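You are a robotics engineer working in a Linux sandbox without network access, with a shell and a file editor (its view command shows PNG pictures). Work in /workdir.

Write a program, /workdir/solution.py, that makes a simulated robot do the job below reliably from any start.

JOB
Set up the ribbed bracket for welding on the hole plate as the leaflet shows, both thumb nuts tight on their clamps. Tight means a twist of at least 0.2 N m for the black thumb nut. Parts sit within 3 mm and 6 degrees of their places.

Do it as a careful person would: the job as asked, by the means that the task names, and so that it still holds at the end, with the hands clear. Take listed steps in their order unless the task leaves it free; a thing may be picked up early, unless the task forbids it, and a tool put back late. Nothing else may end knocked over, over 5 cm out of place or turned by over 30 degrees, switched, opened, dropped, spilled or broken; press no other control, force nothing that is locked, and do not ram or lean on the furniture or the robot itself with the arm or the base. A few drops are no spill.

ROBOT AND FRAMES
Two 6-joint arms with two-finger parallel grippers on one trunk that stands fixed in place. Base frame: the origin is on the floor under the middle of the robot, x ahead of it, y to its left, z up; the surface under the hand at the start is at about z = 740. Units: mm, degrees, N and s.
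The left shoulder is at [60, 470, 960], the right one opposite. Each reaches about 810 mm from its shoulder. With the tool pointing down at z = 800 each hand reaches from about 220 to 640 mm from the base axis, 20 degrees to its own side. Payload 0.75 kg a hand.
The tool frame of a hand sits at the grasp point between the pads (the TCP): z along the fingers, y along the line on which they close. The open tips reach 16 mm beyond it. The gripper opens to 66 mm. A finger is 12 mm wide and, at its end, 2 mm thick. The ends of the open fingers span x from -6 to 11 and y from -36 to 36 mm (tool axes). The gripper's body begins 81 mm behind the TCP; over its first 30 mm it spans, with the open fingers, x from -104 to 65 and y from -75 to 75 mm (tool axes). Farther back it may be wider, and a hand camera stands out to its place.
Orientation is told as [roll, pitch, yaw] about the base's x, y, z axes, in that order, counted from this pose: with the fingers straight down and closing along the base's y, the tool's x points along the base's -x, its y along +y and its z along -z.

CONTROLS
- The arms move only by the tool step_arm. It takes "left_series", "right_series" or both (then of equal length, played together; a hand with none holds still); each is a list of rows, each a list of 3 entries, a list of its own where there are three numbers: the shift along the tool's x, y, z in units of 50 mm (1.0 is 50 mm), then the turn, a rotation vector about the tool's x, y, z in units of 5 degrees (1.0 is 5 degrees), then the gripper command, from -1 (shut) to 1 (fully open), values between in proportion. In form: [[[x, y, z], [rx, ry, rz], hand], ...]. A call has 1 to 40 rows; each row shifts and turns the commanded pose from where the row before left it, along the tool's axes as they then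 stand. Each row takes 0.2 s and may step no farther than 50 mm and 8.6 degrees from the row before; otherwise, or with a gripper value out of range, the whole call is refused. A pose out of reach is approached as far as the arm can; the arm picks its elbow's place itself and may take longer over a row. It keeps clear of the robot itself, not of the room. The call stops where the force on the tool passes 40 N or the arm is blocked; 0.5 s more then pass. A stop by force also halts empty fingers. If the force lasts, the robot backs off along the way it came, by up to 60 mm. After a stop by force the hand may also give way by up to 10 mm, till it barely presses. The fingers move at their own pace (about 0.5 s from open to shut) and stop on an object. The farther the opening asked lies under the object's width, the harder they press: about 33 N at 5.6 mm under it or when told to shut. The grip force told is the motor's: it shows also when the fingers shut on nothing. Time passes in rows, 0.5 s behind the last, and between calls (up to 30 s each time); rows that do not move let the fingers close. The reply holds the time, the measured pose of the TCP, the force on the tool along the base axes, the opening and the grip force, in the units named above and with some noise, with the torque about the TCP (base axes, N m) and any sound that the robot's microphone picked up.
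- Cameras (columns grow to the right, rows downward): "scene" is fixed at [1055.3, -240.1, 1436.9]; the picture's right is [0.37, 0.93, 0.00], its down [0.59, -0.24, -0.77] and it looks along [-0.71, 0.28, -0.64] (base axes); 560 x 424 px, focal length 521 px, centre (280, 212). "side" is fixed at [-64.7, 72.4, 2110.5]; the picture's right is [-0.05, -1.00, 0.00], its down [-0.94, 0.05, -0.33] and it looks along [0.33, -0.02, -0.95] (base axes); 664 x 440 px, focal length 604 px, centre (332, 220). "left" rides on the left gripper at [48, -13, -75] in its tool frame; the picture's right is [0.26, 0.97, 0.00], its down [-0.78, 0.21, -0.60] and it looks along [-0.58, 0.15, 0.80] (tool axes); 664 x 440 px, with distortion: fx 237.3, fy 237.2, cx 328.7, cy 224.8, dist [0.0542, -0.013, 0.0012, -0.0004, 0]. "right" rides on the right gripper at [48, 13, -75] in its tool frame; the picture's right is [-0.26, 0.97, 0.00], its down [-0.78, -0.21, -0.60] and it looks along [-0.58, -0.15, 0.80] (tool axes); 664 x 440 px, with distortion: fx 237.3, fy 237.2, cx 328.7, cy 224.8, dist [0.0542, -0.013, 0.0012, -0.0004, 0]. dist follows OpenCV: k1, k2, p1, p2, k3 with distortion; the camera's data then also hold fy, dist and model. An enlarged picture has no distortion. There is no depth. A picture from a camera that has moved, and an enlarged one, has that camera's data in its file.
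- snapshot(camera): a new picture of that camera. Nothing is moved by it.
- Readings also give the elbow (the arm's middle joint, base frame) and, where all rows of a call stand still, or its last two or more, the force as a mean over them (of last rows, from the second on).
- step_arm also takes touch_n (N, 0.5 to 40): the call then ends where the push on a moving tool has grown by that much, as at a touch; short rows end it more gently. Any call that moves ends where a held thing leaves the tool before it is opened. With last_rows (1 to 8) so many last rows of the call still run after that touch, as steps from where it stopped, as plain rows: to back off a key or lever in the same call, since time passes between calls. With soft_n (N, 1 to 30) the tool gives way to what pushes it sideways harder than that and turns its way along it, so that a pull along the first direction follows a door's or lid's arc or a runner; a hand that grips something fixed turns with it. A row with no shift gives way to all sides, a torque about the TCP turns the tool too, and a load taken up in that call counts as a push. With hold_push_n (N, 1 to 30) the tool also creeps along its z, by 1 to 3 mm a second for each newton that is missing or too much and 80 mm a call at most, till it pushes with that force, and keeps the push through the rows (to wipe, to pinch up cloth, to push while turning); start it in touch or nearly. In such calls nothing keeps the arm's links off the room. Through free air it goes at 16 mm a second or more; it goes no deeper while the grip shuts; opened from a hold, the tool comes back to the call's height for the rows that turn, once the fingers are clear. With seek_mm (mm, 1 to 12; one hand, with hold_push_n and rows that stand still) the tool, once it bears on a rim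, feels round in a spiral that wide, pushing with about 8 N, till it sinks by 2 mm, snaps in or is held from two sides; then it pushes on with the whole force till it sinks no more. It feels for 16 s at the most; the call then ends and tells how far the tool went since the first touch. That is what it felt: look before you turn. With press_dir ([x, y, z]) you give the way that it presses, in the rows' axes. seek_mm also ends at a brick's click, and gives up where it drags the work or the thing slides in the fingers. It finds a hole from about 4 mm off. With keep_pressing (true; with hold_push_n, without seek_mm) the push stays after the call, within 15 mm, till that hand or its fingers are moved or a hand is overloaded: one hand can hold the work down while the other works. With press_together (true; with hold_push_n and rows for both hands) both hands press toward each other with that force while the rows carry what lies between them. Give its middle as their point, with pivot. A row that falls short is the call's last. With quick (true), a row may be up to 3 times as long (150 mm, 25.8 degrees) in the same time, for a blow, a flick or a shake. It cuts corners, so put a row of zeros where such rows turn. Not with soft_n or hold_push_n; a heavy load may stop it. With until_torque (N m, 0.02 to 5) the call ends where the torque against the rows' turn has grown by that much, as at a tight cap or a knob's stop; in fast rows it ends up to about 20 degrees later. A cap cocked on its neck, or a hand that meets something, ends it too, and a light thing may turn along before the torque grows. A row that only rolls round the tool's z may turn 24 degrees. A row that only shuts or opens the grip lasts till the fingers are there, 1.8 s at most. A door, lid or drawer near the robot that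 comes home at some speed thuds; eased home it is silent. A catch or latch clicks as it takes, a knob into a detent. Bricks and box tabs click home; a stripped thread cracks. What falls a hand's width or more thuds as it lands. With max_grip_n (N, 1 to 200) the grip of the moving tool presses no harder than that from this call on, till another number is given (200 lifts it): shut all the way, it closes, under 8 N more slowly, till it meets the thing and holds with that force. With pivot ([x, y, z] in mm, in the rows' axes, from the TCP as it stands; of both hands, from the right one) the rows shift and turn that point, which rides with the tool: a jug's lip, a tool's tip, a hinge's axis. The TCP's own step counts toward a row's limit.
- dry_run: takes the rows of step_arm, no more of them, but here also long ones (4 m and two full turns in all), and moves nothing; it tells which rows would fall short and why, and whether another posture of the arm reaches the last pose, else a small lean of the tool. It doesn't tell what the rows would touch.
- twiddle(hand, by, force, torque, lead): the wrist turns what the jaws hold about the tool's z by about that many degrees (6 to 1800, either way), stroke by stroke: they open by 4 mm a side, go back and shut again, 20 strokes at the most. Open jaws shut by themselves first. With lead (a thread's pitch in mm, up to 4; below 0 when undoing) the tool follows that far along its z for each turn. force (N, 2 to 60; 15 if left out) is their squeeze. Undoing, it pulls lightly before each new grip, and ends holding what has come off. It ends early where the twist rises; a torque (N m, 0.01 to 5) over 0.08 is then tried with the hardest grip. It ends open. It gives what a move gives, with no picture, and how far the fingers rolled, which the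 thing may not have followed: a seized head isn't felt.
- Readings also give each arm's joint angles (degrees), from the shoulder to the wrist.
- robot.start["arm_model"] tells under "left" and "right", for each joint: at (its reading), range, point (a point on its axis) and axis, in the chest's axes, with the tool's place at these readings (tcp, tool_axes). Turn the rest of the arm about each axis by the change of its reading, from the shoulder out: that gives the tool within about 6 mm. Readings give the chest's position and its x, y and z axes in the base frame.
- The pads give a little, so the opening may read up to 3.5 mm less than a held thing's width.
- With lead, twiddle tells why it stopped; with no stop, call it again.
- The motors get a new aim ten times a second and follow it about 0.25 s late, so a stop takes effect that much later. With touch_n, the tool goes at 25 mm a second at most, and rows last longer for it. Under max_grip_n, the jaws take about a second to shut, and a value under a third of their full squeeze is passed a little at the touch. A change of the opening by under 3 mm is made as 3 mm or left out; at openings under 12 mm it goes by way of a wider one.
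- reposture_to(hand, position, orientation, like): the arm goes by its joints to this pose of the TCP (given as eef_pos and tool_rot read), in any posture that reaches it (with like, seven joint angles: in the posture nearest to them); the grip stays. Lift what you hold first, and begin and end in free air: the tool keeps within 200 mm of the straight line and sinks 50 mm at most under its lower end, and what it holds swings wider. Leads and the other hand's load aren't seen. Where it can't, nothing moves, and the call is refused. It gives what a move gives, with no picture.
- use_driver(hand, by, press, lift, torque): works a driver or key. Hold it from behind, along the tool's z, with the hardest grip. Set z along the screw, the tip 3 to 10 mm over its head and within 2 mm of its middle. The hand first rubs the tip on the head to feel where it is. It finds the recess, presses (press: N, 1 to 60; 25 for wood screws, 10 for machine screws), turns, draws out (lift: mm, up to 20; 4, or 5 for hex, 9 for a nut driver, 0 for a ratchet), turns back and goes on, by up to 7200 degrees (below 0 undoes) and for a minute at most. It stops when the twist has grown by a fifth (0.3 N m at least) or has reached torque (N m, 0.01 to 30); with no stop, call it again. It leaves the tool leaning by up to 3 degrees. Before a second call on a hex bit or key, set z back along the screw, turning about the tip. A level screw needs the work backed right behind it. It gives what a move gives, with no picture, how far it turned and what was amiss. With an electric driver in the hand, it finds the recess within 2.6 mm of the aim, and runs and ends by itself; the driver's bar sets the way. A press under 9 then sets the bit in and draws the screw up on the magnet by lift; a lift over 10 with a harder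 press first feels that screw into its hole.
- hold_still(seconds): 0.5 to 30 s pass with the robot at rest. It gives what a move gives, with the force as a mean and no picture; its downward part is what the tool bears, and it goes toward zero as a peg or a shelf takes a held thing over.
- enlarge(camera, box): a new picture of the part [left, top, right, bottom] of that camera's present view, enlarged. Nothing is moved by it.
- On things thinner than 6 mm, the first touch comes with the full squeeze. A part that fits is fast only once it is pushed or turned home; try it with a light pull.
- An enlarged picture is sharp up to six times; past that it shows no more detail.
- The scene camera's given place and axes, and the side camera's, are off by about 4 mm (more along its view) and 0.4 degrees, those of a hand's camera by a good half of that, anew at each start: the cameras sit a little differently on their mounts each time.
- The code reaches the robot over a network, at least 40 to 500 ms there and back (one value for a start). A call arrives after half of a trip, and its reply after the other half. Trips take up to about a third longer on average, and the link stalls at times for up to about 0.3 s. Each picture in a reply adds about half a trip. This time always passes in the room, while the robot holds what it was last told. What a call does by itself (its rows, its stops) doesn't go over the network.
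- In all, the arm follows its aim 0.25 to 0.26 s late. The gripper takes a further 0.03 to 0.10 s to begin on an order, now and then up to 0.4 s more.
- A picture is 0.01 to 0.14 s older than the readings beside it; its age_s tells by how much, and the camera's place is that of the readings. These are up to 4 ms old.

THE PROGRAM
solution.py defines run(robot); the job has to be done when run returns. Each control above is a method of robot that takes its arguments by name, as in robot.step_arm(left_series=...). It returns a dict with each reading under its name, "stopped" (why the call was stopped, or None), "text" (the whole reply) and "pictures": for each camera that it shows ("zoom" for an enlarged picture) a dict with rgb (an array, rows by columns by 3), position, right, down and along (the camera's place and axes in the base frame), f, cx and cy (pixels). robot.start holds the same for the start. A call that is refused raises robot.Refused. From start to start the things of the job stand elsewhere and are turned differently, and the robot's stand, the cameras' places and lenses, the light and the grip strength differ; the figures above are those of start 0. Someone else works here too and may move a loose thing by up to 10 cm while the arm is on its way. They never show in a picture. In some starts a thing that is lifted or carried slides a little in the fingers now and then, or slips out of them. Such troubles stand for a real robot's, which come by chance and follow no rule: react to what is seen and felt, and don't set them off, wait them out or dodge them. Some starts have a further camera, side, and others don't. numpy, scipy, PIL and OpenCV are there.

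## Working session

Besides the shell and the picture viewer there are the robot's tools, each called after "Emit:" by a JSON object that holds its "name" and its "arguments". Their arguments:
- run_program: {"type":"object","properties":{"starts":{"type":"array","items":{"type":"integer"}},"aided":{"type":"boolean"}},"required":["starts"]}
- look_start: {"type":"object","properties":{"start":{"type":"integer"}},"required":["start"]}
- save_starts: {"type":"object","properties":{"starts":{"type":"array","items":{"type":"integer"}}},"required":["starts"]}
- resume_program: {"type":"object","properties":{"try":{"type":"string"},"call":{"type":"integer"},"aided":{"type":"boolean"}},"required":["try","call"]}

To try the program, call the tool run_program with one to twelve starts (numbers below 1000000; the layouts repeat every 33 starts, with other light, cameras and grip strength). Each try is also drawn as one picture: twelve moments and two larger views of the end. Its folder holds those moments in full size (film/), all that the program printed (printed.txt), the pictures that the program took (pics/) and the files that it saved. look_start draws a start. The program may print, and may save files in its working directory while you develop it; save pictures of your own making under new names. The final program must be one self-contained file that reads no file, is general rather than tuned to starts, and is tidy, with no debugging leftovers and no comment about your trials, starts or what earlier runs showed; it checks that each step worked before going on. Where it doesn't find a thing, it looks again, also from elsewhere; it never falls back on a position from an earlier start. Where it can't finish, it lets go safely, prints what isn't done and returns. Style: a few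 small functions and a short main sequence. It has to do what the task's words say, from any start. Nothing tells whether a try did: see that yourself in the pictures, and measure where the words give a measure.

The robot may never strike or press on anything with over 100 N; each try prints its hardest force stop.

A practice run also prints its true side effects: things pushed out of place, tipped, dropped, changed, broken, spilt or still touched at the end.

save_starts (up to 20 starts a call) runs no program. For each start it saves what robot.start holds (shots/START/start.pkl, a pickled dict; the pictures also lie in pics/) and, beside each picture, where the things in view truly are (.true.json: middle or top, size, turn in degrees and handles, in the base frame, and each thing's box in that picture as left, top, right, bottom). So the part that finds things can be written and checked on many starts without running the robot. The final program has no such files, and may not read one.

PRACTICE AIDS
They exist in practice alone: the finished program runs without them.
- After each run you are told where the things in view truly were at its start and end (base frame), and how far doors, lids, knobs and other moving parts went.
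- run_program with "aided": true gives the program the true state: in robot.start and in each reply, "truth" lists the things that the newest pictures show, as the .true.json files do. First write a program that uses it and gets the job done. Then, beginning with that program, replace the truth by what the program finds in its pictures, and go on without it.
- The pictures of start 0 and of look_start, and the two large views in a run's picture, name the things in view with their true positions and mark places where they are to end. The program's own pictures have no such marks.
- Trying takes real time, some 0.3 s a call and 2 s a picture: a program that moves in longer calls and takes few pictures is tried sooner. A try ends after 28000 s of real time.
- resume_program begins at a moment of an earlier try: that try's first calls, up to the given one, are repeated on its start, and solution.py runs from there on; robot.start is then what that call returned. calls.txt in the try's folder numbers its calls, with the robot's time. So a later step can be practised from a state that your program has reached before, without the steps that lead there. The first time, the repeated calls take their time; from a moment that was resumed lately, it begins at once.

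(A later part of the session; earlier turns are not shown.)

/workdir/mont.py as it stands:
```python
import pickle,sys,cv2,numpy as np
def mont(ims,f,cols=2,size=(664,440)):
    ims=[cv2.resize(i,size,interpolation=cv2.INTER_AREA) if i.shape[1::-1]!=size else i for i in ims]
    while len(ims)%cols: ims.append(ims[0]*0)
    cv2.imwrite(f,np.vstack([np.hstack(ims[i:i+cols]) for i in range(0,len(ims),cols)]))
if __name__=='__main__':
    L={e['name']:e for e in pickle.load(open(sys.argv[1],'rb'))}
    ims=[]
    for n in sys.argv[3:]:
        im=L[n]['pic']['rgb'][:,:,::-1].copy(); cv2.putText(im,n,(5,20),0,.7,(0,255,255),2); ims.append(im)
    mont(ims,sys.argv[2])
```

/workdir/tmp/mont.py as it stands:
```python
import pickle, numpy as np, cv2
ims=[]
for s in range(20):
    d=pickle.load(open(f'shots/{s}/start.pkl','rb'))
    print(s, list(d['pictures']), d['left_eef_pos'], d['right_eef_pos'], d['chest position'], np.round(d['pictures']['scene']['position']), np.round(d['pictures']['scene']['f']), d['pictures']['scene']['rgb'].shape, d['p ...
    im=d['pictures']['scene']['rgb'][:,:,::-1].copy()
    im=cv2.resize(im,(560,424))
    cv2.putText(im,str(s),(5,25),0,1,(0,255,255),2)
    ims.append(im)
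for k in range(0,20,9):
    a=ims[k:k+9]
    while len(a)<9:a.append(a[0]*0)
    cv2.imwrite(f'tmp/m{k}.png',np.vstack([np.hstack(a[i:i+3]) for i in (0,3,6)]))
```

View /workdir/tmp/a.png

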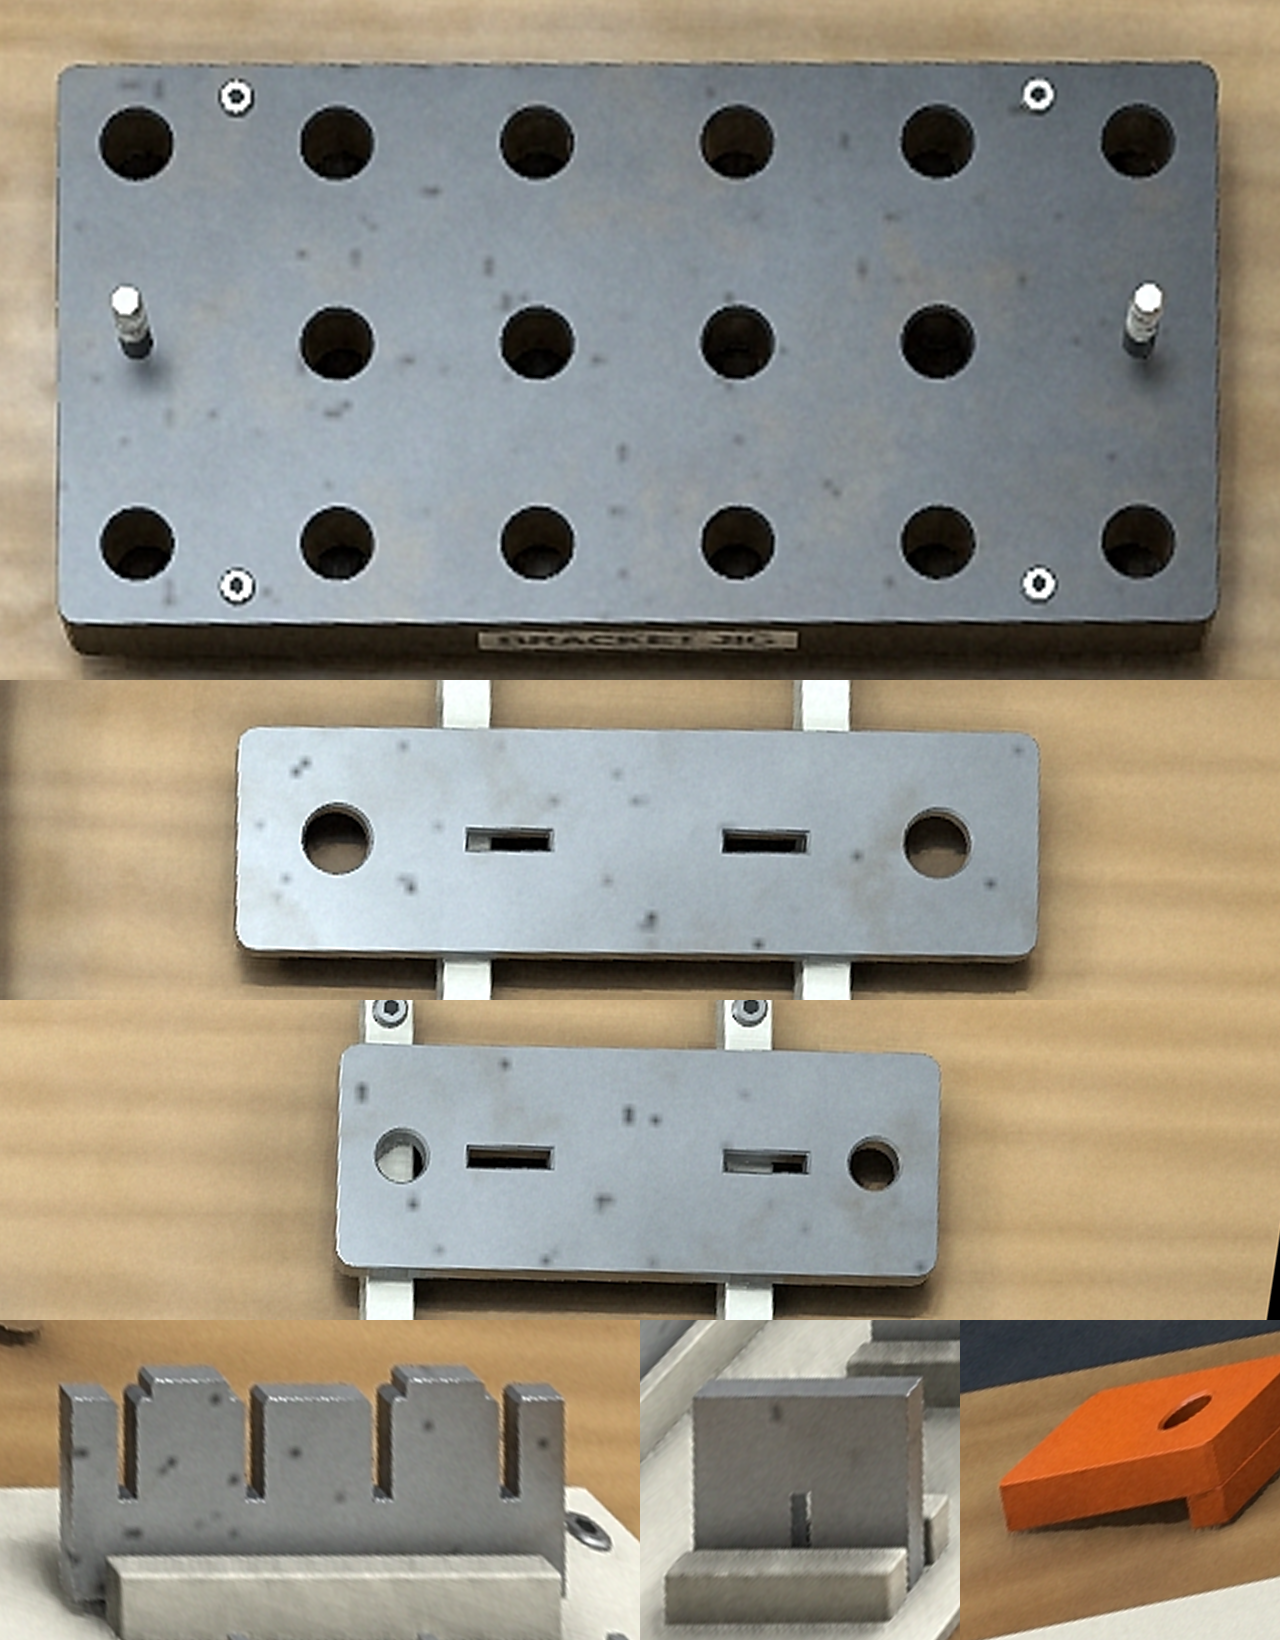

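Emit:
{"name": "run_program", "arguments": {"starts": [10], "aided": true}}

```text
start 10: the program ran to its end; ended at 41 s after 29 calls; force stops 0; side effects: none; picture: runs/007_start10/film.png
truly, at the start (base frame, mm): copper backing plate middle [385.0, -290.0, 752.0], turned -90.0 degrees; bracket foot plate middle [464.0, -291.0, 752.0], turned -91.0 degrees; bracket top plate middle [563.0, -231.0, 752.0], turned -91.0 degrees; bracket web middle [470.0, 310.0, 775.0], turned -90.0 degrees; bracket rib middle [548.0, 376.0, 770.0], turned 0.0 degrees; bracket rib middle [548.0, 332.0, 770.0], turned 0.0 degrees; bracket rib middle [548.0, 288.0, 770.0], turned 0.0 degrees; bracket rib middle [548.0, 244.0, 770.0], turned 0.0 degrees; locating pin middle [338.0, 0.0, 766.0], turned -172.0 degrees; weld boss middle [684.0, 294.0, 750.0], turned 129.0 degrees; strap clamp middle [284.0, 134.0, 747.0], turned 76.0 degrees; locating pin middle [303.0, 390.0, 766.0], turned 1.0 degrees; weld boss middle [402.0, 208.0, 751.0], turned -87.0 degrees; strap clamp middle [274.0, 219.0, 747.0], turned -152.0 degrees; black thumb nut middle [305.0, -98.0, 748.0], turned -73.0 degrees; black thumb nut middle [374.0, -44.0, 748.0], turned -26.0 degrees
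truly, at the end (base frame, mm): copper backing plate middle [385.0, -290.0, 752.0], turned -90.0 degrees; bracket foot plate middle [464.0, -291.0, 752.0], turned -91.0 degrees; bracket top plate middle [563.0, -231.0, 752.0], turned -91.0 degrees; bracket web middle [489.0, 530.0, 742.0], turned -68.0 degrees; bracket rib middle [548.0, 376.0, 770.0], turned 0.0 degrees; bracket rib middle [548.0, 332.0, 770.0], turned 0.0 degrees; bracket rib middle [551.0, 290.0, 770.0], turned 0.0 degrees; bracket rib middle [548.0, 244.0, 770.0], turned 0.0 degrees; locating pin middle [338.0, 0.0, 766.0], turned -172.0 degrees; weld boss middle [684.0, 294.0, 750.0], turned 129.0 degrees; strap clamp middle [284.0, 134.0, 747.0], turned 76.0 degrees; locating pin middle [303.0, 390.0, 766.0], turned 1.0 degrees; weld boss middle [402.0, 208.0, 751.0], turned -87.0 degrees; strap clamp middle [274.0, 219.0, 747.0], turned -152.0 degrees; black thumb nut middle [305.0, -98.0, 748.0], turned -73.0 degrees; black thumb nut middle [374.0, -44.0, 748.0], turned -26.0 degrees
3.6
stopped stopped in row 5 (left hand): the held thing left the tool; the commanded pose i
0.0
```

```bash
cd /workdir; python3 mont.py tmp/geo3.pkl tmp/b.png boss clamp webB ribB webheld ribheld
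```

```text
(no output)
```

View /workdir/tmp/b.png

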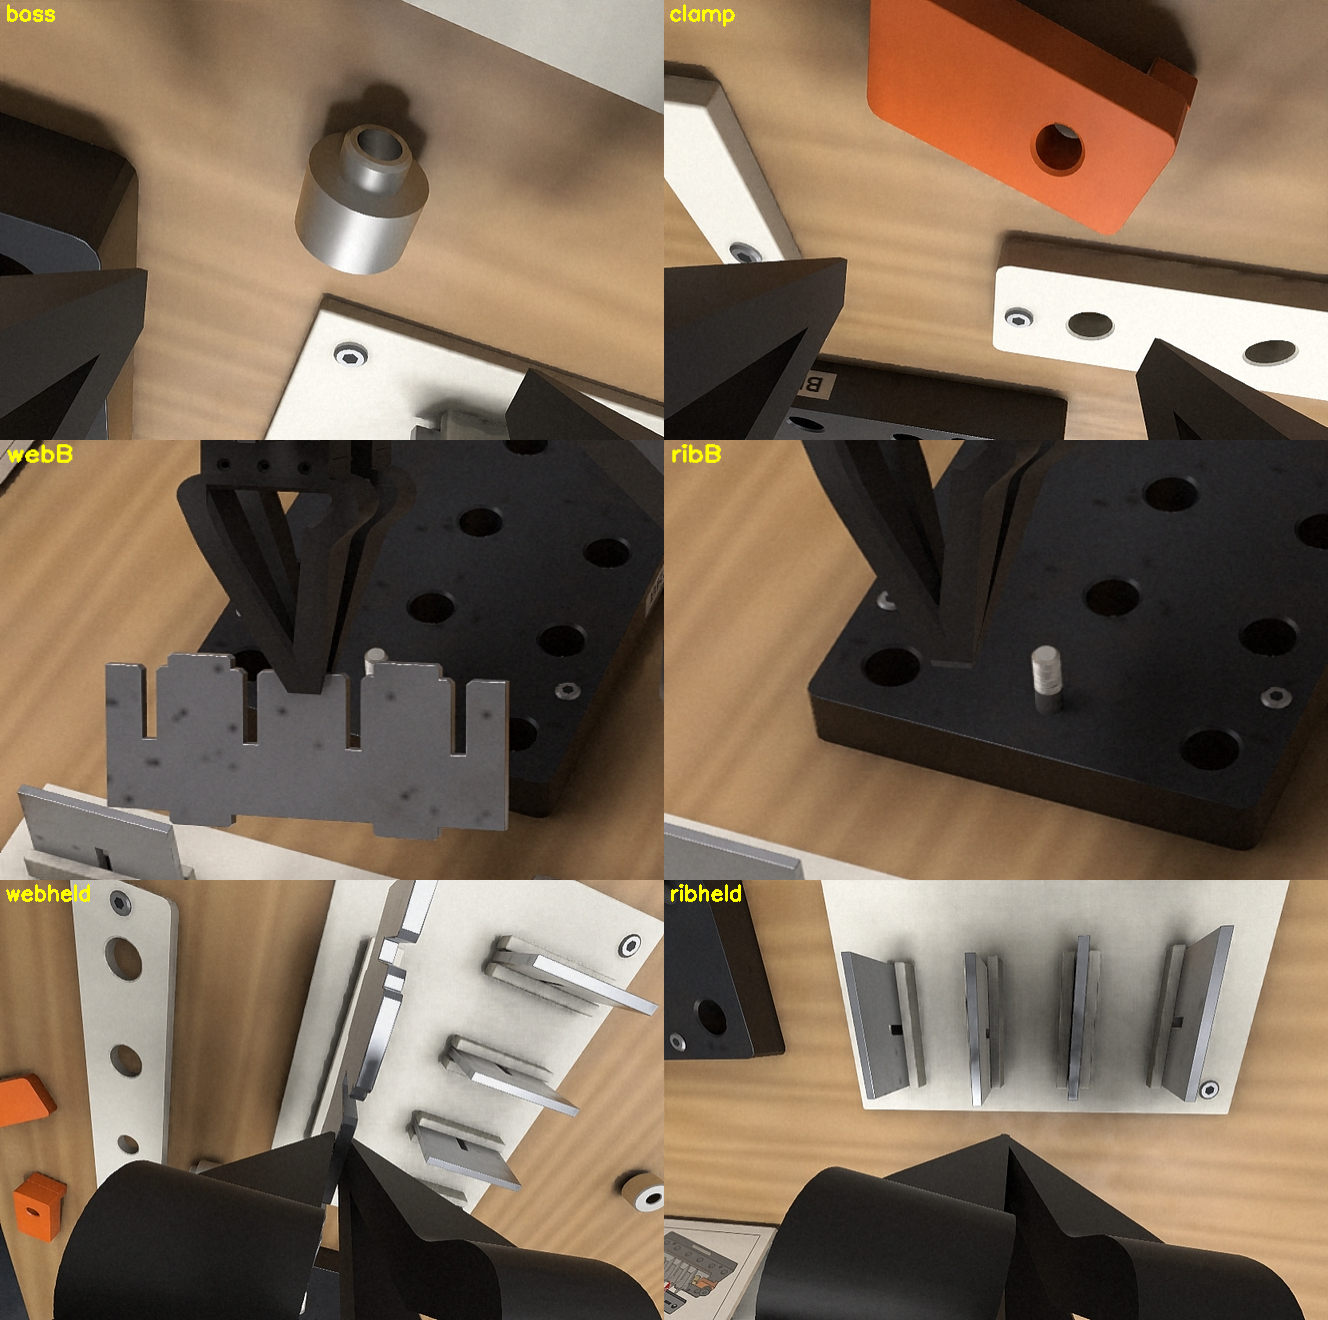

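```bash
mkdir -p /workdir/src; cd /workdir; cat > src/a_geometry.py <<'E'
import itertools

import cv2
import numpy as np
from scipy.optimize import least_squares
from scipy.spatial.transform import Rotation

# ---------------------------------------------------------------- poses (4 x 4 matrices; mm and degrees)

UP = np.array([0.0, 0.0, 1.0])


def rot(vector):
    return Rotation.from_rotvec(np.radians(vector)).as_matrix()


def rotvec(matrix):
    return np.degrees(Rotation.from_matrix(matrix).as_rotvec())


def frame(axes=np.eye(3), origin=(0, 0, 0)):
    pose = np.eye(4)
    pose[:3, :3], pose[:3, 3] = axes, origin
    return pose


def shift(*offset):
    return frame(origin=offset)


def turn(*vector):
    return frame(rot(vector))


def inv(pose):
    return frame(pose[:3, :3].T, -pose[:3, :3].T @ pose[:3, 3])


def apply(pose, points):
    return np.asarray(points, float) @ pose[:3, :3].T + pose[:3, 3]


def unit(vectors):
    return vectors / np.maximum(np.linalg.norm(vectors, axis=-1, keepdims=True), 1e-9)


def moved(pose, step, about):
    """The pose after a step (shift, rotation vector) in base axes, turning about the given point."""
    return shift(*(about + step[:3])) @ turn(*step[3:]) @ shift(*-about) @ pose


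def gap(start, end):
    """The step (shift, rotation vector) in base axes that leads from one pose to another."""
    return np.r_[end[:3, 3] - start[:3, 3], rotvec(end[:3, :3] @ start[:3, :3].T)]


def angle(a, b):
    return np.degrees(np.arccos(np.clip(np.dot(a, b), -1, 1)))


# ---------------------------------------------------------------- shapes

def outline(length, width, radius=0.0, x=0.0, y=0.0):
    """A rectangle with rounded corners, anticlockwise."""
    steps = np.linspace(0, 90, 7) if radius else [45]
    return np.array([(x + sx * (length / 2 - radius) + radius * np.cos(np.radians(90 * k + a)),
                      y + sy * (width / 2 - radius) + radius * np.sin(np.radians(90 * k + a)))
                     for k, (sx, sy) in enumerate([(1, 1), (-1, 1), (-1, -1), (1, -1)]) for a in steps])


def circle(diameter, x=0.0, y=0.0):
    a = np.linspace(0, 2 * np.pi, 40, endpoint=False)
    return np.c_[x + diameter / 2 * np.cos(a), y + diameter / 2 * np.sin(a)]


def side_normals(loop):
    along = unit(np.roll(loop, -1, 0) - loop)
    return np.c_[along[:, 1], -along[:, 0], np.zeros(len(loop))]


def inset(loop, by):
    after = side_normals(loop)[:, :2]
    before = np.roll(after, 1, 0)
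    return loop - by * (after + before) / (1 + (after * before).sum(1, keepdims=True))


class Slab:
    """Loops (points, lower chamfer, upper chamfer) extruded from z0 to z1; all but the first are holes."""
    CELL, RIM = 0.2, 8.0

    def __init__(self, loops, z0, z1, place=np.eye(4)):
        self.loops = [(p if i == 0 else p[::-1], lo, hi) for i, (p, lo, hi) in enumerate(loops)]
        self.z0, self.z1, self.place = z0, z1, place
        self.low, self.high = np.r_[loops[0][0].min(0), z0], np.r_[loops[0][0].max(0), z1]
        self.fields = [self.field([inset(p, (lo, 0, hi)[k]) for p, lo, hi in self.loops]) for k in range(3)]

    def field(self, loops):
        size = np.ceil((self.high - self.low + 2 * self.RIM)[:2] / self.CELL).astype(int) + 1
        solid = np.zeros(size[::-1], np.uint8)
        corners = [np.round((p - self.low[:2] + self.RIM) / self.CELL * 16).astype(np.int32) for p in loops]
        cv2.fillPoly(solid, corners, 1, shift=4)
        return (cv2.distanceTransform(1 - solid, cv2.DIST_L2, 5) - cv2.distanceTransform(solid, cv2.DIST_L2, 5)) * self.CELL

    def distance(self, points):
        """Signed distance of points given in the slab's own frame."""
        flat = points[..., :2] - self.low[:2] + self.RIM
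        near = np.clip(flat, 0, (np.array(self.fields[0].shape[::-1]) - 1) * self.CELL)
        col, row = np.moveaxis(np.round(near / self.CELL).astype(int), -1, 0)
        lower, middle, upper = (f[row, col] for f in self.fields)
        under, over = self.z0 - points[..., 2], points[..., 2] - self.z1
        return np.maximum.reduce([middle + np.linalg.norm(flat - near, axis=-1), under, over,
                                  (lower + under) * 0.707, (upper + over) * 0.707])

    def hides(self, points, eye):
        """Which of the points it hides from the eye (both in its own frame)."""
        rays = eye - points + 1e-9
        a, b = (self.low - points) / rays, (self.high - points) / rays
        enter, leave = np.minimum(a, b).max(1).clip(0), np.maximum(a, b).min(1).clip(None, 1)
        hidden = enter < leave
        share = enter[hidden, None] + (leave - enter)[hidden, None] * np.linspace(0.12, 0.995, 14) ** 2
        hidden[hidden] = (self.distance(points[hidden, None] + share[..., None] * rays[hidden, None]) < -0.05).any(1)
        return hidden

    def edges(self, spacing):
        """Samples of its edges, as rows of: point, tangent, the two faces' normals, 1 for a crease."""
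        rows = []
        for loop, lo, hi in self.loops:
            walls = side_normals(loop)
            for z, chamfer, cap in ((self.z0, lo, -UP), (self.z1, hi, UP)):
                caps, bevels = np.tile(cap, (len(loop), 1)), unit(walls + cap)
                rims = [(0, 0, walls, caps)] if not chamfer else [(chamfer, 0, bevels, caps), (0, chamfer, walls, bevels)]
                for inward, back, first, second in rims:
                    rows.append(rim_samples(inset(loop, inward), z - cap[2] * back, first, second, spacing))
            height = self.z1 - hi - self.z0 - lo
            count = max(1, round(height / spacing))
            for z in self.z0 + lo + height * (np.arange(count) + 0.5) / count:
                before = np.roll(walls, 1, 0)
                rows.append(np.c_[loop, np.full(len(loop), z), np.tile(UP, (len(loop), 1)), walls, before,
                                  (walls * before).sum(1) < 0.85])
        rows = np.vstack(rows)
        axes = [rows[:, k:k + 3] @ self.place[:3, :3].T for k in (3, 6, 9)]
        return np.c_[apply(self.place, rows[:, :3]), *axes, rows[:, 12]]


def rim_samples(loop, z, first, second, spacing):
    sides = np.roll(loop, -1, 0) - loop
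    lengths = np.linalg.norm(sides, axis=1)
    ends = np.cumsum(lengths)
    count = max(12, round(ends[-1] / spacing))
    at = (np.arange(count) + 0.37) * ends[-1] / count
    k = np.searchsorted(ends, at)
    points = loop[k] + unit(sides[k]) * (at - ends[k] + lengths[k])[:, None]
    return np.c_[points, np.full(count, z), unit(sides[k]), np.zeros(count), first[k], second[k], np.ones(count)]


class Shape:
    """A rigid body made of slabs."""

    def __init__(self, slabs, spacing=1.5):
        self.slabs = slabs
        self.edges = np.vstack([slab.edges(spacing) for slab in slabs])
        low, high = self.edges[:, :3].min(0), self.edges[:, :3].max(0)
        self.middle, self.radius = (low + high) / 2, np.linalg.norm(high - low) / 2

    def distance(self, pose, points):
        return np.min([slab.distance(apply(inv(pose @ slab.place), points)) for slab in self.slabs], axis=0)

    def hides(self, pose, points, eye):
        backs = [inv(pose @ slab.place) for slab in self.slabs]
        return np.any([slab.hides(apply(b, points), apply(b, eye)) for slab, b in zip(self.slabs, backs)], axis=0)

E
cat > src/c_vision.py <<'E'
# ---------------------------------------------------------------- pictures and model fitting

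BINS = 8
RANDOM = np.random.default_rng(1)


class View:
    """An undistorted picture, where it was taken from, and which of it the fingers hide."""

    def __init__(self, picture, pose, fingers=()):
        self.rgb, self.pose = picture["rgb"], pose
        self.f, self.centre = picture["f"], np.array([picture["cx"], picture["cy"]]) - 0.5
        self.image = cv2.GaussianBlur(np.log(self.rgb.astype(np.float32) + 30), (0, 0), 0.9)
        self.clear = np.zeros(self.rgb.shape[:2], np.uint8)
        self.clear[3:-3, 3:-3] = 1
        for points in fingers:
            hull = cv2.convexHull(self.pixels(points).clip(-5000, 5000).astype(np.int32))
            cv2.fillConvexPoly(self.clear, hull, 0)
            cv2.polylines(self.clear, [hull], True, 0, 2 + int(self.f / 80))
        self.maps = {}

    def pixels(self, points):
        local = apply(inv(self.pose), points)
        return local[..., :2] / np.maximum(local[..., 2:], 1.0) * self.f + self.centre

    def index(self, pixels):
        rows, cols = self.clear.shape
        return (pixels[..., 1] + 0.5).clip(0, rows - 1).astype(int), (pixels[..., 0] + 0.5).clip(0, cols - 1).astype(int)

    def sees(self, points):
        return self.clear[self.index(self.pixels(points))] > 0

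    def colours(self, points):
        return self.rgb[self.index(self.pixels(points[self.sees(points)]))].astype(float)

    def edge_map(self, slack):
        """For each direction, how clear an edge lies within slack pixels: 0 to 1."""
        if 0 not in self.maps:
            dx, dy = cv2.Sobel(self.image, -1, 1, 0) / 8, cv2.Sobel(self.image, -1, 0, 1) / 8
            xx, xy, yy = (cv2.GaussianBlur((a * b).mean(2), (0, 0), 0.8) for a, b in ((dx, dx), (dx, dy), (dy, dy)))
            power = np.sqrt(np.hypot(xx - yy, 2 * xy))
            sharp = np.maximum(power - cv2.GaussianBlur(power, (0, 0), 2.5) - 0.4 * np.median(power), 0)
            twice = np.arctan2(2 * xy, xx - yy)
            self.maps[0] = [sharp / (sharp + 0.006) * np.maximum(np.cos(twice - 2 * np.pi * k / BINS), 0) ** 2 * self.clear
                            for k in range(BINS)]
        if slack not in self.maps:
            disc = cv2.getStructuringElement(cv2.MORPH_ELLIPSE, (2 * slack - 1,) * 2)
            self.maps[slack] = np.stack([cv2.GaussianBlur(cv2.dilate(m.astype(np.float32), disc), (0, 0), 0.6 * slack)
                                         for m in self.maps[0]])
        return self.maps[slack]

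    def nearest_edges(self, pixels, normals, reach):
        """Offset along the normal to the nearest edge, and that edge's strength from 0 to 1."""
        steps = np.arange(-reach - 4, reach + 4.1, 0.5)
        lines = pixels[:, None] + steps[:, None] * normals[:, None]
        across = normals[:, None, ::-1] * [1, -1]
        profile = sum(cv2.remap(self.image, (lines + k * across).astype(np.float32), None, cv2.INTER_LINEAR,
                                borderMode=cv2.BORDER_REPLICATE) for k in (-1.5, 0, 1.5)) / 3
        slope = np.sqrt(((profile[:, 2:] - profile[:, :-2]) ** 2).mean(2))
        left, mid, right = slope[:, 6:-8], slope[:, 7:-7], slope[:, 8:-6]
        sharp = np.maximum(mid - np.minimum(slope[:, 1:-13], slope[:, 13:-1]) - 0.002, 0)
        strength = sharp / (sharp + 0.008) * ((mid >= left) & (mid > right))
        offsets = steps[8:-8] + 0.25 * (left - right) / np.minimum(left - 2 * mid + right, -1e-9)
        best = np.argmax(strength * np.exp(-(steps[8:-8] / reach) ** 2), axis=1)
        rows = np.arange(len(pixels))
        return offsets[rows, best].clip(-reach, reach), strength[rows, best]


def visible_edges(view, bodies, others=(), most=1200):
    """Points, pixels and picture normals of those edges of the bodies (shape, pose) that the view should show."""
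    eye, found = view.pose[:3, 3], []
    for shape, pose in bodies:
        edges, local_eye = shape.edges, apply(inv(pose), eye)
        sight = unit(local_eye - edges[:, :3])
        first, second = (sight * edges[:, 6:9]).sum(1) > 0, (sight * edges[:, 9:12]).sum(1) > 0
        edges = edges[np.where(edges[:, 12] > 0, first | second, first ^ second)]
        lifted = edges[:, :3] + 0.3 * unit(edges[:, 6:9] + edges[:, 9:12])
        found.append(np.c_[apply(pose, edges[:, :3]), edges[:, 3:6] @ pose[:3, :3].T, apply(pose, lifted)])
    found = np.vstack(found)
    found = found[view.sees(found[:, :3])]
    for shape, pose in [*bodies, *others]:
        found = found[~shape.hides(pose, found[:, 6:], eye)]
    pixels = view.pixels(found[:, :3])
    along = view.pixels(found[:, :3] + found[:, 3:6]) - pixels
    length = np.linalg.norm(along, axis=1)
    keep = np.flatnonzero(RANDOM.random(len(found)) < length / 1.5)
    keep = keep[np.linspace(0, len(keep) - 1, min(most, len(keep))).astype(int)]
    return found[keep, :3], pixels[keep], unit(along[keep])[:, ::-1] * [1, -1]


def direction_bins(normals):
    return np.round(np.arctan2(normals[..., 1], normals[..., 0]) / np.pi * BINS).astype(int) % BINS


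def pixel_rates(view, points, about, spread):
    """How the points' pixels move with each column of spread, a step (shift, rotation vector) of one sigma."""
    motion = spread[:3].T + np.cross(np.radians(spread[3:].T), (points - about)[:, None])
    return (view.pixels(points[:, None] + 0.01 * motion) - view.pixels(points)[:, None]) / 0.01


def search_steps(view, pixels, normals, rates):
    """The few steps, in sigmas, that lay the most edge samples on edges: a coarse-to-fine random search."""
    size, bins = rates.shape[1], direction_bins(normals)
    flat = rates.transpose(1, 0, 2).reshape(size, -1)
    metric = flat @ flat.T / len(pixels)
    steps = np.vstack([np.zeros(size), RANDOM.normal(size=(2500, size)) * 1.2])
    for slack in [s for s in (13, 8, 5, 3, 2, 1) if s <= max(2.0, np.sqrt(np.trace(metric)) / 2.5)]:
        for _ in range(2):
            spots = pixels + (steps @ flat).reshape(len(steps), -1, 2)
            scores = view.edge_map(slack)[(bins, *view.index(spots))].mean(1) - 0.004 * (steps ** 2).sum(1)
            best = distinct(steps[np.argsort(-scores)[:250]], metric, slack, 8)
            jitter = np.linalg.cholesky(np.linalg.inv(metric * size / slack ** 2 + 2 * np.eye(size)))
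            steps = np.vstack([best, *(b + RANDOM.normal(size=(70, size)) @ jitter.T for b in best)])
    return best[:3]


def distinct(steps, metric, apart, count):
    kept = []
    while len(steps) and len(kept) < count:
        kept.append(steps[0])
        away = steps - steps[0]
        steps = steps[((away @ metric) * away).sum(1) > apart ** 2]
    return np.array(kept)


class Fit:
    """Result of fitting: the motion found, the share of edges confirmed, and the doubt left (a spread)."""

    def __init__(self, motion=np.eye(4), score=0.0, spread=None, count=0):
        self.motion, self.score, self.spread, self.count = motion, score, spread, count


def settle_fit(view, bodies, others, about, spread, step):
    """Least squares on the nearest edges, from the given step in sigmas."""
    for reach in (3.0, 2.0):
        motion = moved(np.eye(4), spread @ step, about)
        points, _, normals = visible_edges(view, [(shape, motion @ pose) for shape, pose in bodies], others)
        if len(points) < 12:
            return Fit()
        points = apply(inv(motion), points)
        for _ in range(3):
            now = apply(moved(np.eye(4), spread @ step, about), points)
            offsets, strength = view.nearest_edges(view.pixels(now), normals, reach)
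            rates = (pixel_rates(view, now, about + spread[:3] @ step, spread) * normals[:, None]).sum(2)
            weights = strength / (1 + (offsets / (0.35 * reach)) ** 2) ** 2
            normal = (rates.T * weights) @ rates + np.eye(len(step))
            step = step + np.linalg.solve(normal, (rates.T * weights) @ offsets - step)
    score = np.mean(strength * np.exp(-offsets ** 2))
    left = spread @ np.linalg.cholesky(np.linalg.inv(normal))
    return Fit(moved(np.eye(4), spread @ step, about), score - 0.002 * step @ step, left, len(points))


def fit(view, bodies, about, spread, others=()):
    """Move the bodies as one, within the doubt given as spread about a point, till their edges lie on the picture's."""
    points, pixels, normals = visible_edges(view, bodies, others, most=250)
    if len(points) < 12:
        return Fit()
    steps = search_steps(view, pixels, normals, pixel_rates(view, points, about, spread))
    return max((settle_fit(view, bodies, others, about, spread, step) for step in steps), key=lambda f: f.score)

E
cat > tmp/vt.py <<'E'
import sys,pickle,time
sys.path.insert(0,'/workdir')
exec(open('/workdir/src/a_geometry.py').read()); exec(open('/workdir/src/c_vision.py').read())
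from mont import mont
def cam(p): return frame(Rotation.from_matrix(np.c_[p['right'],p['down'],p['along']]).as_matrix(),p['position'])
def load(*fs):
    L={}
    for f in fs:
        for e in pickle.load(open(f'/workdir/tmp/{f}.pkl','rb')): L[f[-1]+e['name']]=e
    return L
def draw(view,bodies,others=(),z=1,crop=None):
    im=cv2.resize(view.rgb[:,:,::-1],None,fx=z,fy=z,interpolation=cv2.INTER_CUBIC)
    pts,px,n=visible_edges(view,bodies,others,5000)
    if len(px):
        o,s=view.nearest_edges(px,n,2.)
        for p,oo,ss in zip(px,o,s):
            cv2.circle(im,tuple(((p+.5)*z*16-8).astype(int)),12,(0,255,0) if ss>.3 and abs(oo)<.8 else (255,0,255),-1,cv2.LINE_AA,4)
    return im
E
cat > tmp/g1.py <<'E'
exec(open('/workdir/tmp/vt.py').read())
L=load('geo1','geo2','geo3')
STAND=turn(90,0,0)
def hp(d=16.4,c=1.0,W=140,Ln=290,r=4,oc=0.5,sh=29,sd=8,sc=1.2,H=25):
    holes=[(circle(d,x,y),0,c) for x in range(-125,126,50) for y in(-50,0,50) if y or abs(x)<100]
    return Shape([Slab([(outline(Ln,W,r),0,oc)]+holes,-H,0)]+[Slab([(circle(sd,x,0),0,sc)],0,sh) for x in(-125,125)],2)
def boss(D=22,c=1,b=8,bc=.6,sp=12,sh=6,sc=.8): return Shape([Slab([(circle(D),0,c),(circle(b),0,bc)],0,14),Slab([(circle(sp),sc,0),(circle(b),.3,0)],-sh,0)],1)
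def nut(D=26.5,b=8.4,bc=.6): return Shape([Slab([(circle(D),0,0),(circle(b),bc,bc)],0,16)],1)
def pin(D=16,c=1.5): return Shape([Slab([(circle(D),c,c)],0,52)],1)
def clamp(hx=-7.5,d=8.6,c=.8,r=3,t=12,hl=8,oc=0.01,hw=24): return Shape([Slab([(outline(55,24,r,-hx),0,0),(circle(d),c,c)],21-t,21),Slab([(outline(hl,hw,0,-hx-27.5+hl/2),0,0)],0,21-t)],1)
def plate(Ln,t,hx,d,c,sl=None,sw=4.6,sc=.8,r=4,sx=32):
    return Shape([Slab([(outline(Ln,56,r),0,0)]+[(circle(d,s*hx),c,c) for s in(-1,1)]+([(outline(sl,sw,0,s*sx),sc,sc) for s in(-1,1)] if sl else []),0,t)])
def web(tw=20,tb=4,tt=5,sw=4.6,sd=25,mc=1.2,tc=.8):
    h=[]
    half=[(32-tw/2,0),(32-tw/2,-tb+tc),(32-tw/2+tc,-tb),(32+tw/2-tc,-tb),(32+tw/2,-tb+tc),(32+tw/2,0),(62,0),(62,50)]
    slot=lambda x:[(x+sw/2+mc,50),(x+sw/2,50-mc),(x+sw/2,50-sd),(x-sw/2,50-sd),(x-sw/2,50-mc),(x-sw/2-mc,50)]
    half+=slot(48)+[(x,50-y*tt/tb) for x,y in half[5::-1]]+slot(16)
    half=np.array(half); return Shape([Slab([(np.vstack([half,half[::-1]*[-1,1]]),0,0)],-2,2,STAND)])
if __name__=='__main__':
  ims=[]
  def t(name,shape,pose,s,z=2):
    p=L[name]['pic']; v=View(p,cam(p)); t0=time.time()
    for k in (1,.3):
        f=fit(v,[(shape,pose)],pose[:3,3],np.diag(s)*k); pose=f.motion@pose
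    print(name,round(f.score,2),f.count,np.round(gap(np.eye(4),pose),1),round(time.time()-t0,2))
    ims.append(draw(v,[(shape,pose)],z=z)); return v,pose
  F=shift(440,70,765)@turn(0,0,90)
  t('2scenehp',hp(),F,[5,5,5,.5,.5,.5]); t('1hp1z',hp(),F,[8,8,6,2,2,2]); t('1studz',hp(),F,[8,8,6,2,2,2])
  t('1web',web(),shift(420,360,749)@turn(0,0,90),[8,8,6,2,2,2])
  t('1boss',boss(),shift(338,347,746),[8,8,6,2,2,.01]);t('1nut',nut(),shift(363,268,740),[8,8,6,2,2,.01]);t('1pin',pin(),shift(228,166,740),[8,8,6,2,2,.01])
  t('1clamp',clamp(),shift(231,295,737)@turn(0,0,-76)@turn(0,11,0),[8,8,6,2,2,2])
  t('1foot',plate(200,5,75,16.6,.5,20.6),shift(429,-237,750)@turn(0,0,-91),[8,8,6,2,2,2])
  mont(ims,'/workdir/tmp/a.png',3,(664,440))
E
python3 tmp/g1.py
```

```text
2scenehp 0.71 1200 [ 4.379e+02  7.180e+01  7.582e+02 -4.000e-01 -5.000e-01  9.010e+01] 0.24
1hp1z 0.74 516 [438.4  65.  767.8  -1.1   3.2  92.8] 0.29
1studz 0.58 238 [447.   68.6 771.1  -1.3   2.5  93.5] 0.24
1web 0.64 648 [419.4 358.5 748.7  -1.7   2.3  93.7] 0.25
1boss 0.57 243 [ 3.364e+02  3.494e+02  7.455e+02 -1.700e+00 -3.000e-01 -0.000e+00] 0.22
1nut 0.59 208 [ 3.601e+02  2.704e+02  7.419e+02 -2.300e+00  4.000e-01 -0.000e+00] 0.2
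1pin 0.87 207 [224.8 161.  741.7  -1.7   1.6   0. ] 0.2
1clamp 0.27 416 [226.9 294.9 739.9   6.1   6.8 -71.3] 0.24
1foot 0.64 488 [ 4.321e+02 -2.385e+02  7.480e+02  0.000e+00  6.000e-01 -9.060e+01] 0.23
```

View /workdir/tmp/a.png

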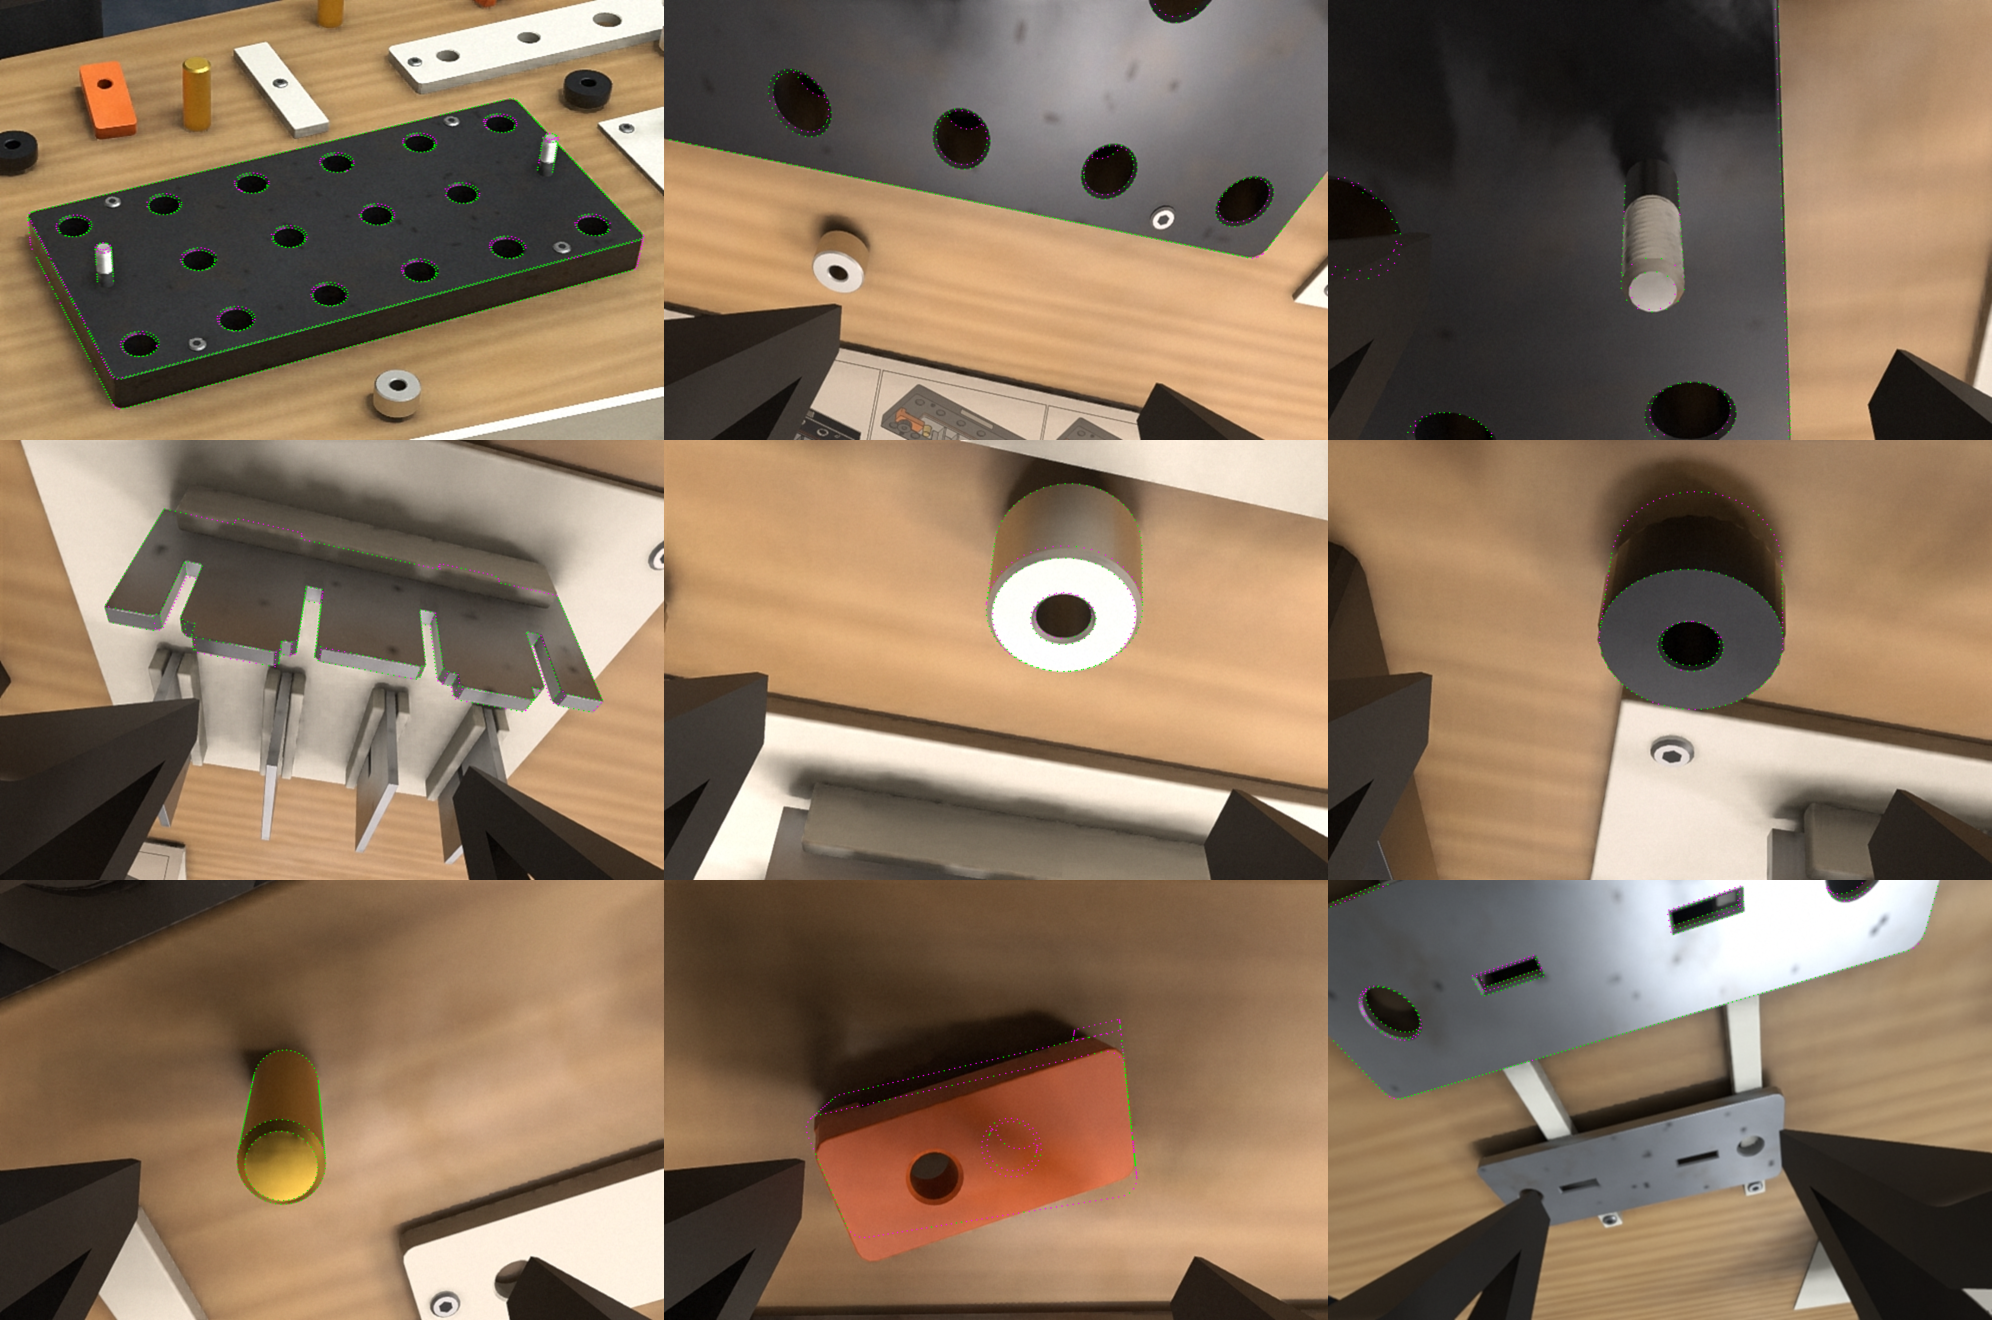

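```bash
cd /workdir; cat > tmp/g2.py <<'E'
exec(open('/workdir/tmp/g1.py').read().split("if __name__")[0])
import inspect
np.set_printoptions(suppress=True,linewidth=200)
def nut(D=26.5,b=8.4,bc=.6,k=12,hub=18): return Shape([Slab([(circle(D),0,0),(circle(b),0,bc)],16-k,16),Slab([(circle(hub),0,0),(circle(b),bc,0)],0,16-k)],1)
def foot(d=16.6,c=.5,sl=20.6,sw=4.6,sc=.8,r=4,sx=32): return plate(200,5,75,d,c,sl,sw,sc,r,sx)
def top(hx=59,d=12.6,c=.5,sl=20.6,sw=4.6,sc=.8,r=4): return plate(150,6,hx,d,c,sl,sw,sc,r)
def cu(d=16.6,c=.5,r=4): return plate(200,4,75,d,c,None,r=r)
Slab.field_=Slab.field
def tune(make,views,steps):
    global RANDOM
    P={k:v.default for k,v in inspect.signature(make).parameters.items()}
    vs=[]; sh=make()
    for name,pose,s in views:
        p=L[name]['pic']; v=View(p,cam(p))
        for k in (1,.5,.2):
            f=fit(v,[(sh,pose)],pose[:3,3],np.diag(s)*k); pose=f.motion@pose
        vs.append([v,pose,s]); print(name,round(f.score,2),end='; ')
    def ev(P,keep=False):
        global RANDOM
        sh=make(**P); t=0
        for e in vs:
            RANDOM=np.random.default_rng(0)
            f=settle_fit(e[0],[(sh,e[1])],(),e[1][:3,3],np.diag(e[2])*.3,np.zeros(6)); t+=f.score
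            if keep: e[1]=f.motion@e[1]
        return t/len(vs)
    for it in range(2):
        for k,st in steps.items():
            xs=P[k]+st*np.arange(-4,5)/(1+it); xs=xs[xs>0.02] if P[k]>0 else xs
            sc=np.array([ev({**P,k:x}) for x in xs]); w=np.exp((sc-sc.max())/.004); P[k]=round(float(w@xs/w.sum()),2); ev(P,True)
    print('\n',make.__name__,round(ev(P),2),{k:P[k] for k in steps},flush=True)
    return [draw(e[0],[(make(**P),e[1])],z=2) for e in vs]
H=[8,8,6,2,2,2]; S=[5,5,5,.5,.5,1]; Rr=[8,8,6,2,2,.01]
F=shift(440,70,765)@turn(0,0,90); ims=[]
if sys.argv[1]=='a':
    tune(hp,[('1hp1z',F,H),('1studz',F,H),('2scenehpl',F,S),('2sidehpl',F,S)],dict(d=.15,c=.1,oc=.2,r=.5,sh=.4,sd=.1,sc=.15))
    ims+=tune(foot,[('1foot',shift(429,-237,750)@turn(0,0,-91),H),('2scenefoot',shift(429,-237,750)@turn(0,0,-91),S),('2sidefoot',shift(429,-237,750)@turn(0,0,-91),S)],dict(d=.15,c=.12,sl=.15,sw=.12,sc=.12,r=.5))[:1]
    tune(top,[('1top',shift(527,-256,750)@turn(0,0,-91),H),('2scenetop',shift(527,-256,750)@turn(0,0,-91),S),('2sidetop',shift(527,-256,750)@turn(0,0,-91),S)],dict(hx=.2,d=.15,c=.12,sl=.15,sw=.12,sc=.12,r=.5))
    tune(cu,[('1cu',shift(326,-276,750)@turn(0,0,-93),H),('2scenecu',shift(326,-276,750)@turn(0,0,-93),S),('2sidecu',shift(326,-276,750)@turn(0,0,-93),S)],dict(d=.15,c=.12,r=.5))
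else:
    ims+=tune(web,[('1web',shift(420,360,749)@turn(0,0,90),H),('2scenerack',shift(420,360,749)@turn(0,0,90),S)],dict(tw=.3,tt=.2,sw=.12,sd=.3,mc=.2,tc=.2))[:1]
    ims+=tune(boss,[('1boss',shift(338,347,746),Rr),('3boss',shift(402,205,751)@turn(0,0,15)@turn(0,90,0),[8,8,6,3,3,15])],dict(c=.12,b=.2,bc=.12,sp=.2,sc=.15))[1:]
    ims+=tune(nut,[('1nut',shift(363,268,740),Rr),('2smallz',shift(298,-61,740),[5,5,5,.5,.5,.01])],dict(D=.2,b=.2,bc=.12,k=.5))[:1]
    tune(pin,[('1pin',shift(228,166,740),Rr)],dict(c=.1))
    ims+=tune(clamp,[('1clamp',shift(235,281,737)@turn(0,0,104)@turn(0,11,0),H),('2clampz',shift(235,281,737)@turn(0,0,104)@turn(0,11,0),S),('3clamp',shift(286,141,737)@turn(0,0,-104)@turn(0,11,0),H)],dict(hx=.4,d=.2,c=.15,r=.4,t=.4,hl=.5,hw=.5))
    mont(ims,'/workdir/tmp/a.png',3,(664,440))
E
(python3 tmp/g2.py a > tmp/ga.txt 2>&1 &) ; python3 tmp/g2.py b; sleep 100; cat tmp/ga.txt
```

```text
1web 0.65; 2scenerack 0.62; 
 web 0.67 {'tw': 19.82, 'tt': 4.65, 'sw': 4.7, 'sd': 25.29, 'mc': 1.39, 'tc': 1.01}
1boss 0.57; 3boss 0.65; 
 boss 0.78 {'c': 0.8, 'b': 7.81, 'bc': 0.61, 'sp': 11.97, 'sc': 1.31}
1nut 0.6; 2smallz 0.61; 
 nut 0.7 {'D': 26.75, 'b': 8.35, 'bc': 0.51, 'k': 10.99}
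1pin 0.87; 
 pin 0.88 {'c': 1.45}
1clamp 0.59; 2clampz 0.69; 3clamp 0.62; 
 clamp 0.72 {'hx': -7.47, 'd': 7.77, 'c': 0.37, 'r': 3.09, 't': 11.67, 'hl': 8.31, 'hw': 21.49}
1hp1z 0.75; 1studz 0.59; 2scenehpl 0.73; 2sidehpl 0.64; 
 hp 0.78 {'d': 16.09, 'c': 1.17, 'oc': 0.1, 'r': 5.45, 'sh': 28.6, 'sd': 8.04, 'sc': 1.06}
1foot 0.64; 2scenefoot 0.73; 2sidefoot 0.74; 
 foot 0.74 {'d': 16.48, 'c': 0.7, 'sl': 20.33, 'sw': 4.31, 'sc': 0.76, 'r': 5.35}
1top 0.65; 2scenetop 0.71; 2sidetop 0.72; 
 top 0.73 {'hx': 59.18, 'd': 12.57, 'c': 0.66, 'sl': 20.42, 'sw': 4.41, 'sc': 0.76, 'r': 5.21}
1cu 0.69; 2scenecu 0.72; 2sidecu 0.76; 
 cu 0.76 {'d': 16.5, 'c': 0.82, 'r': 5.19}
```

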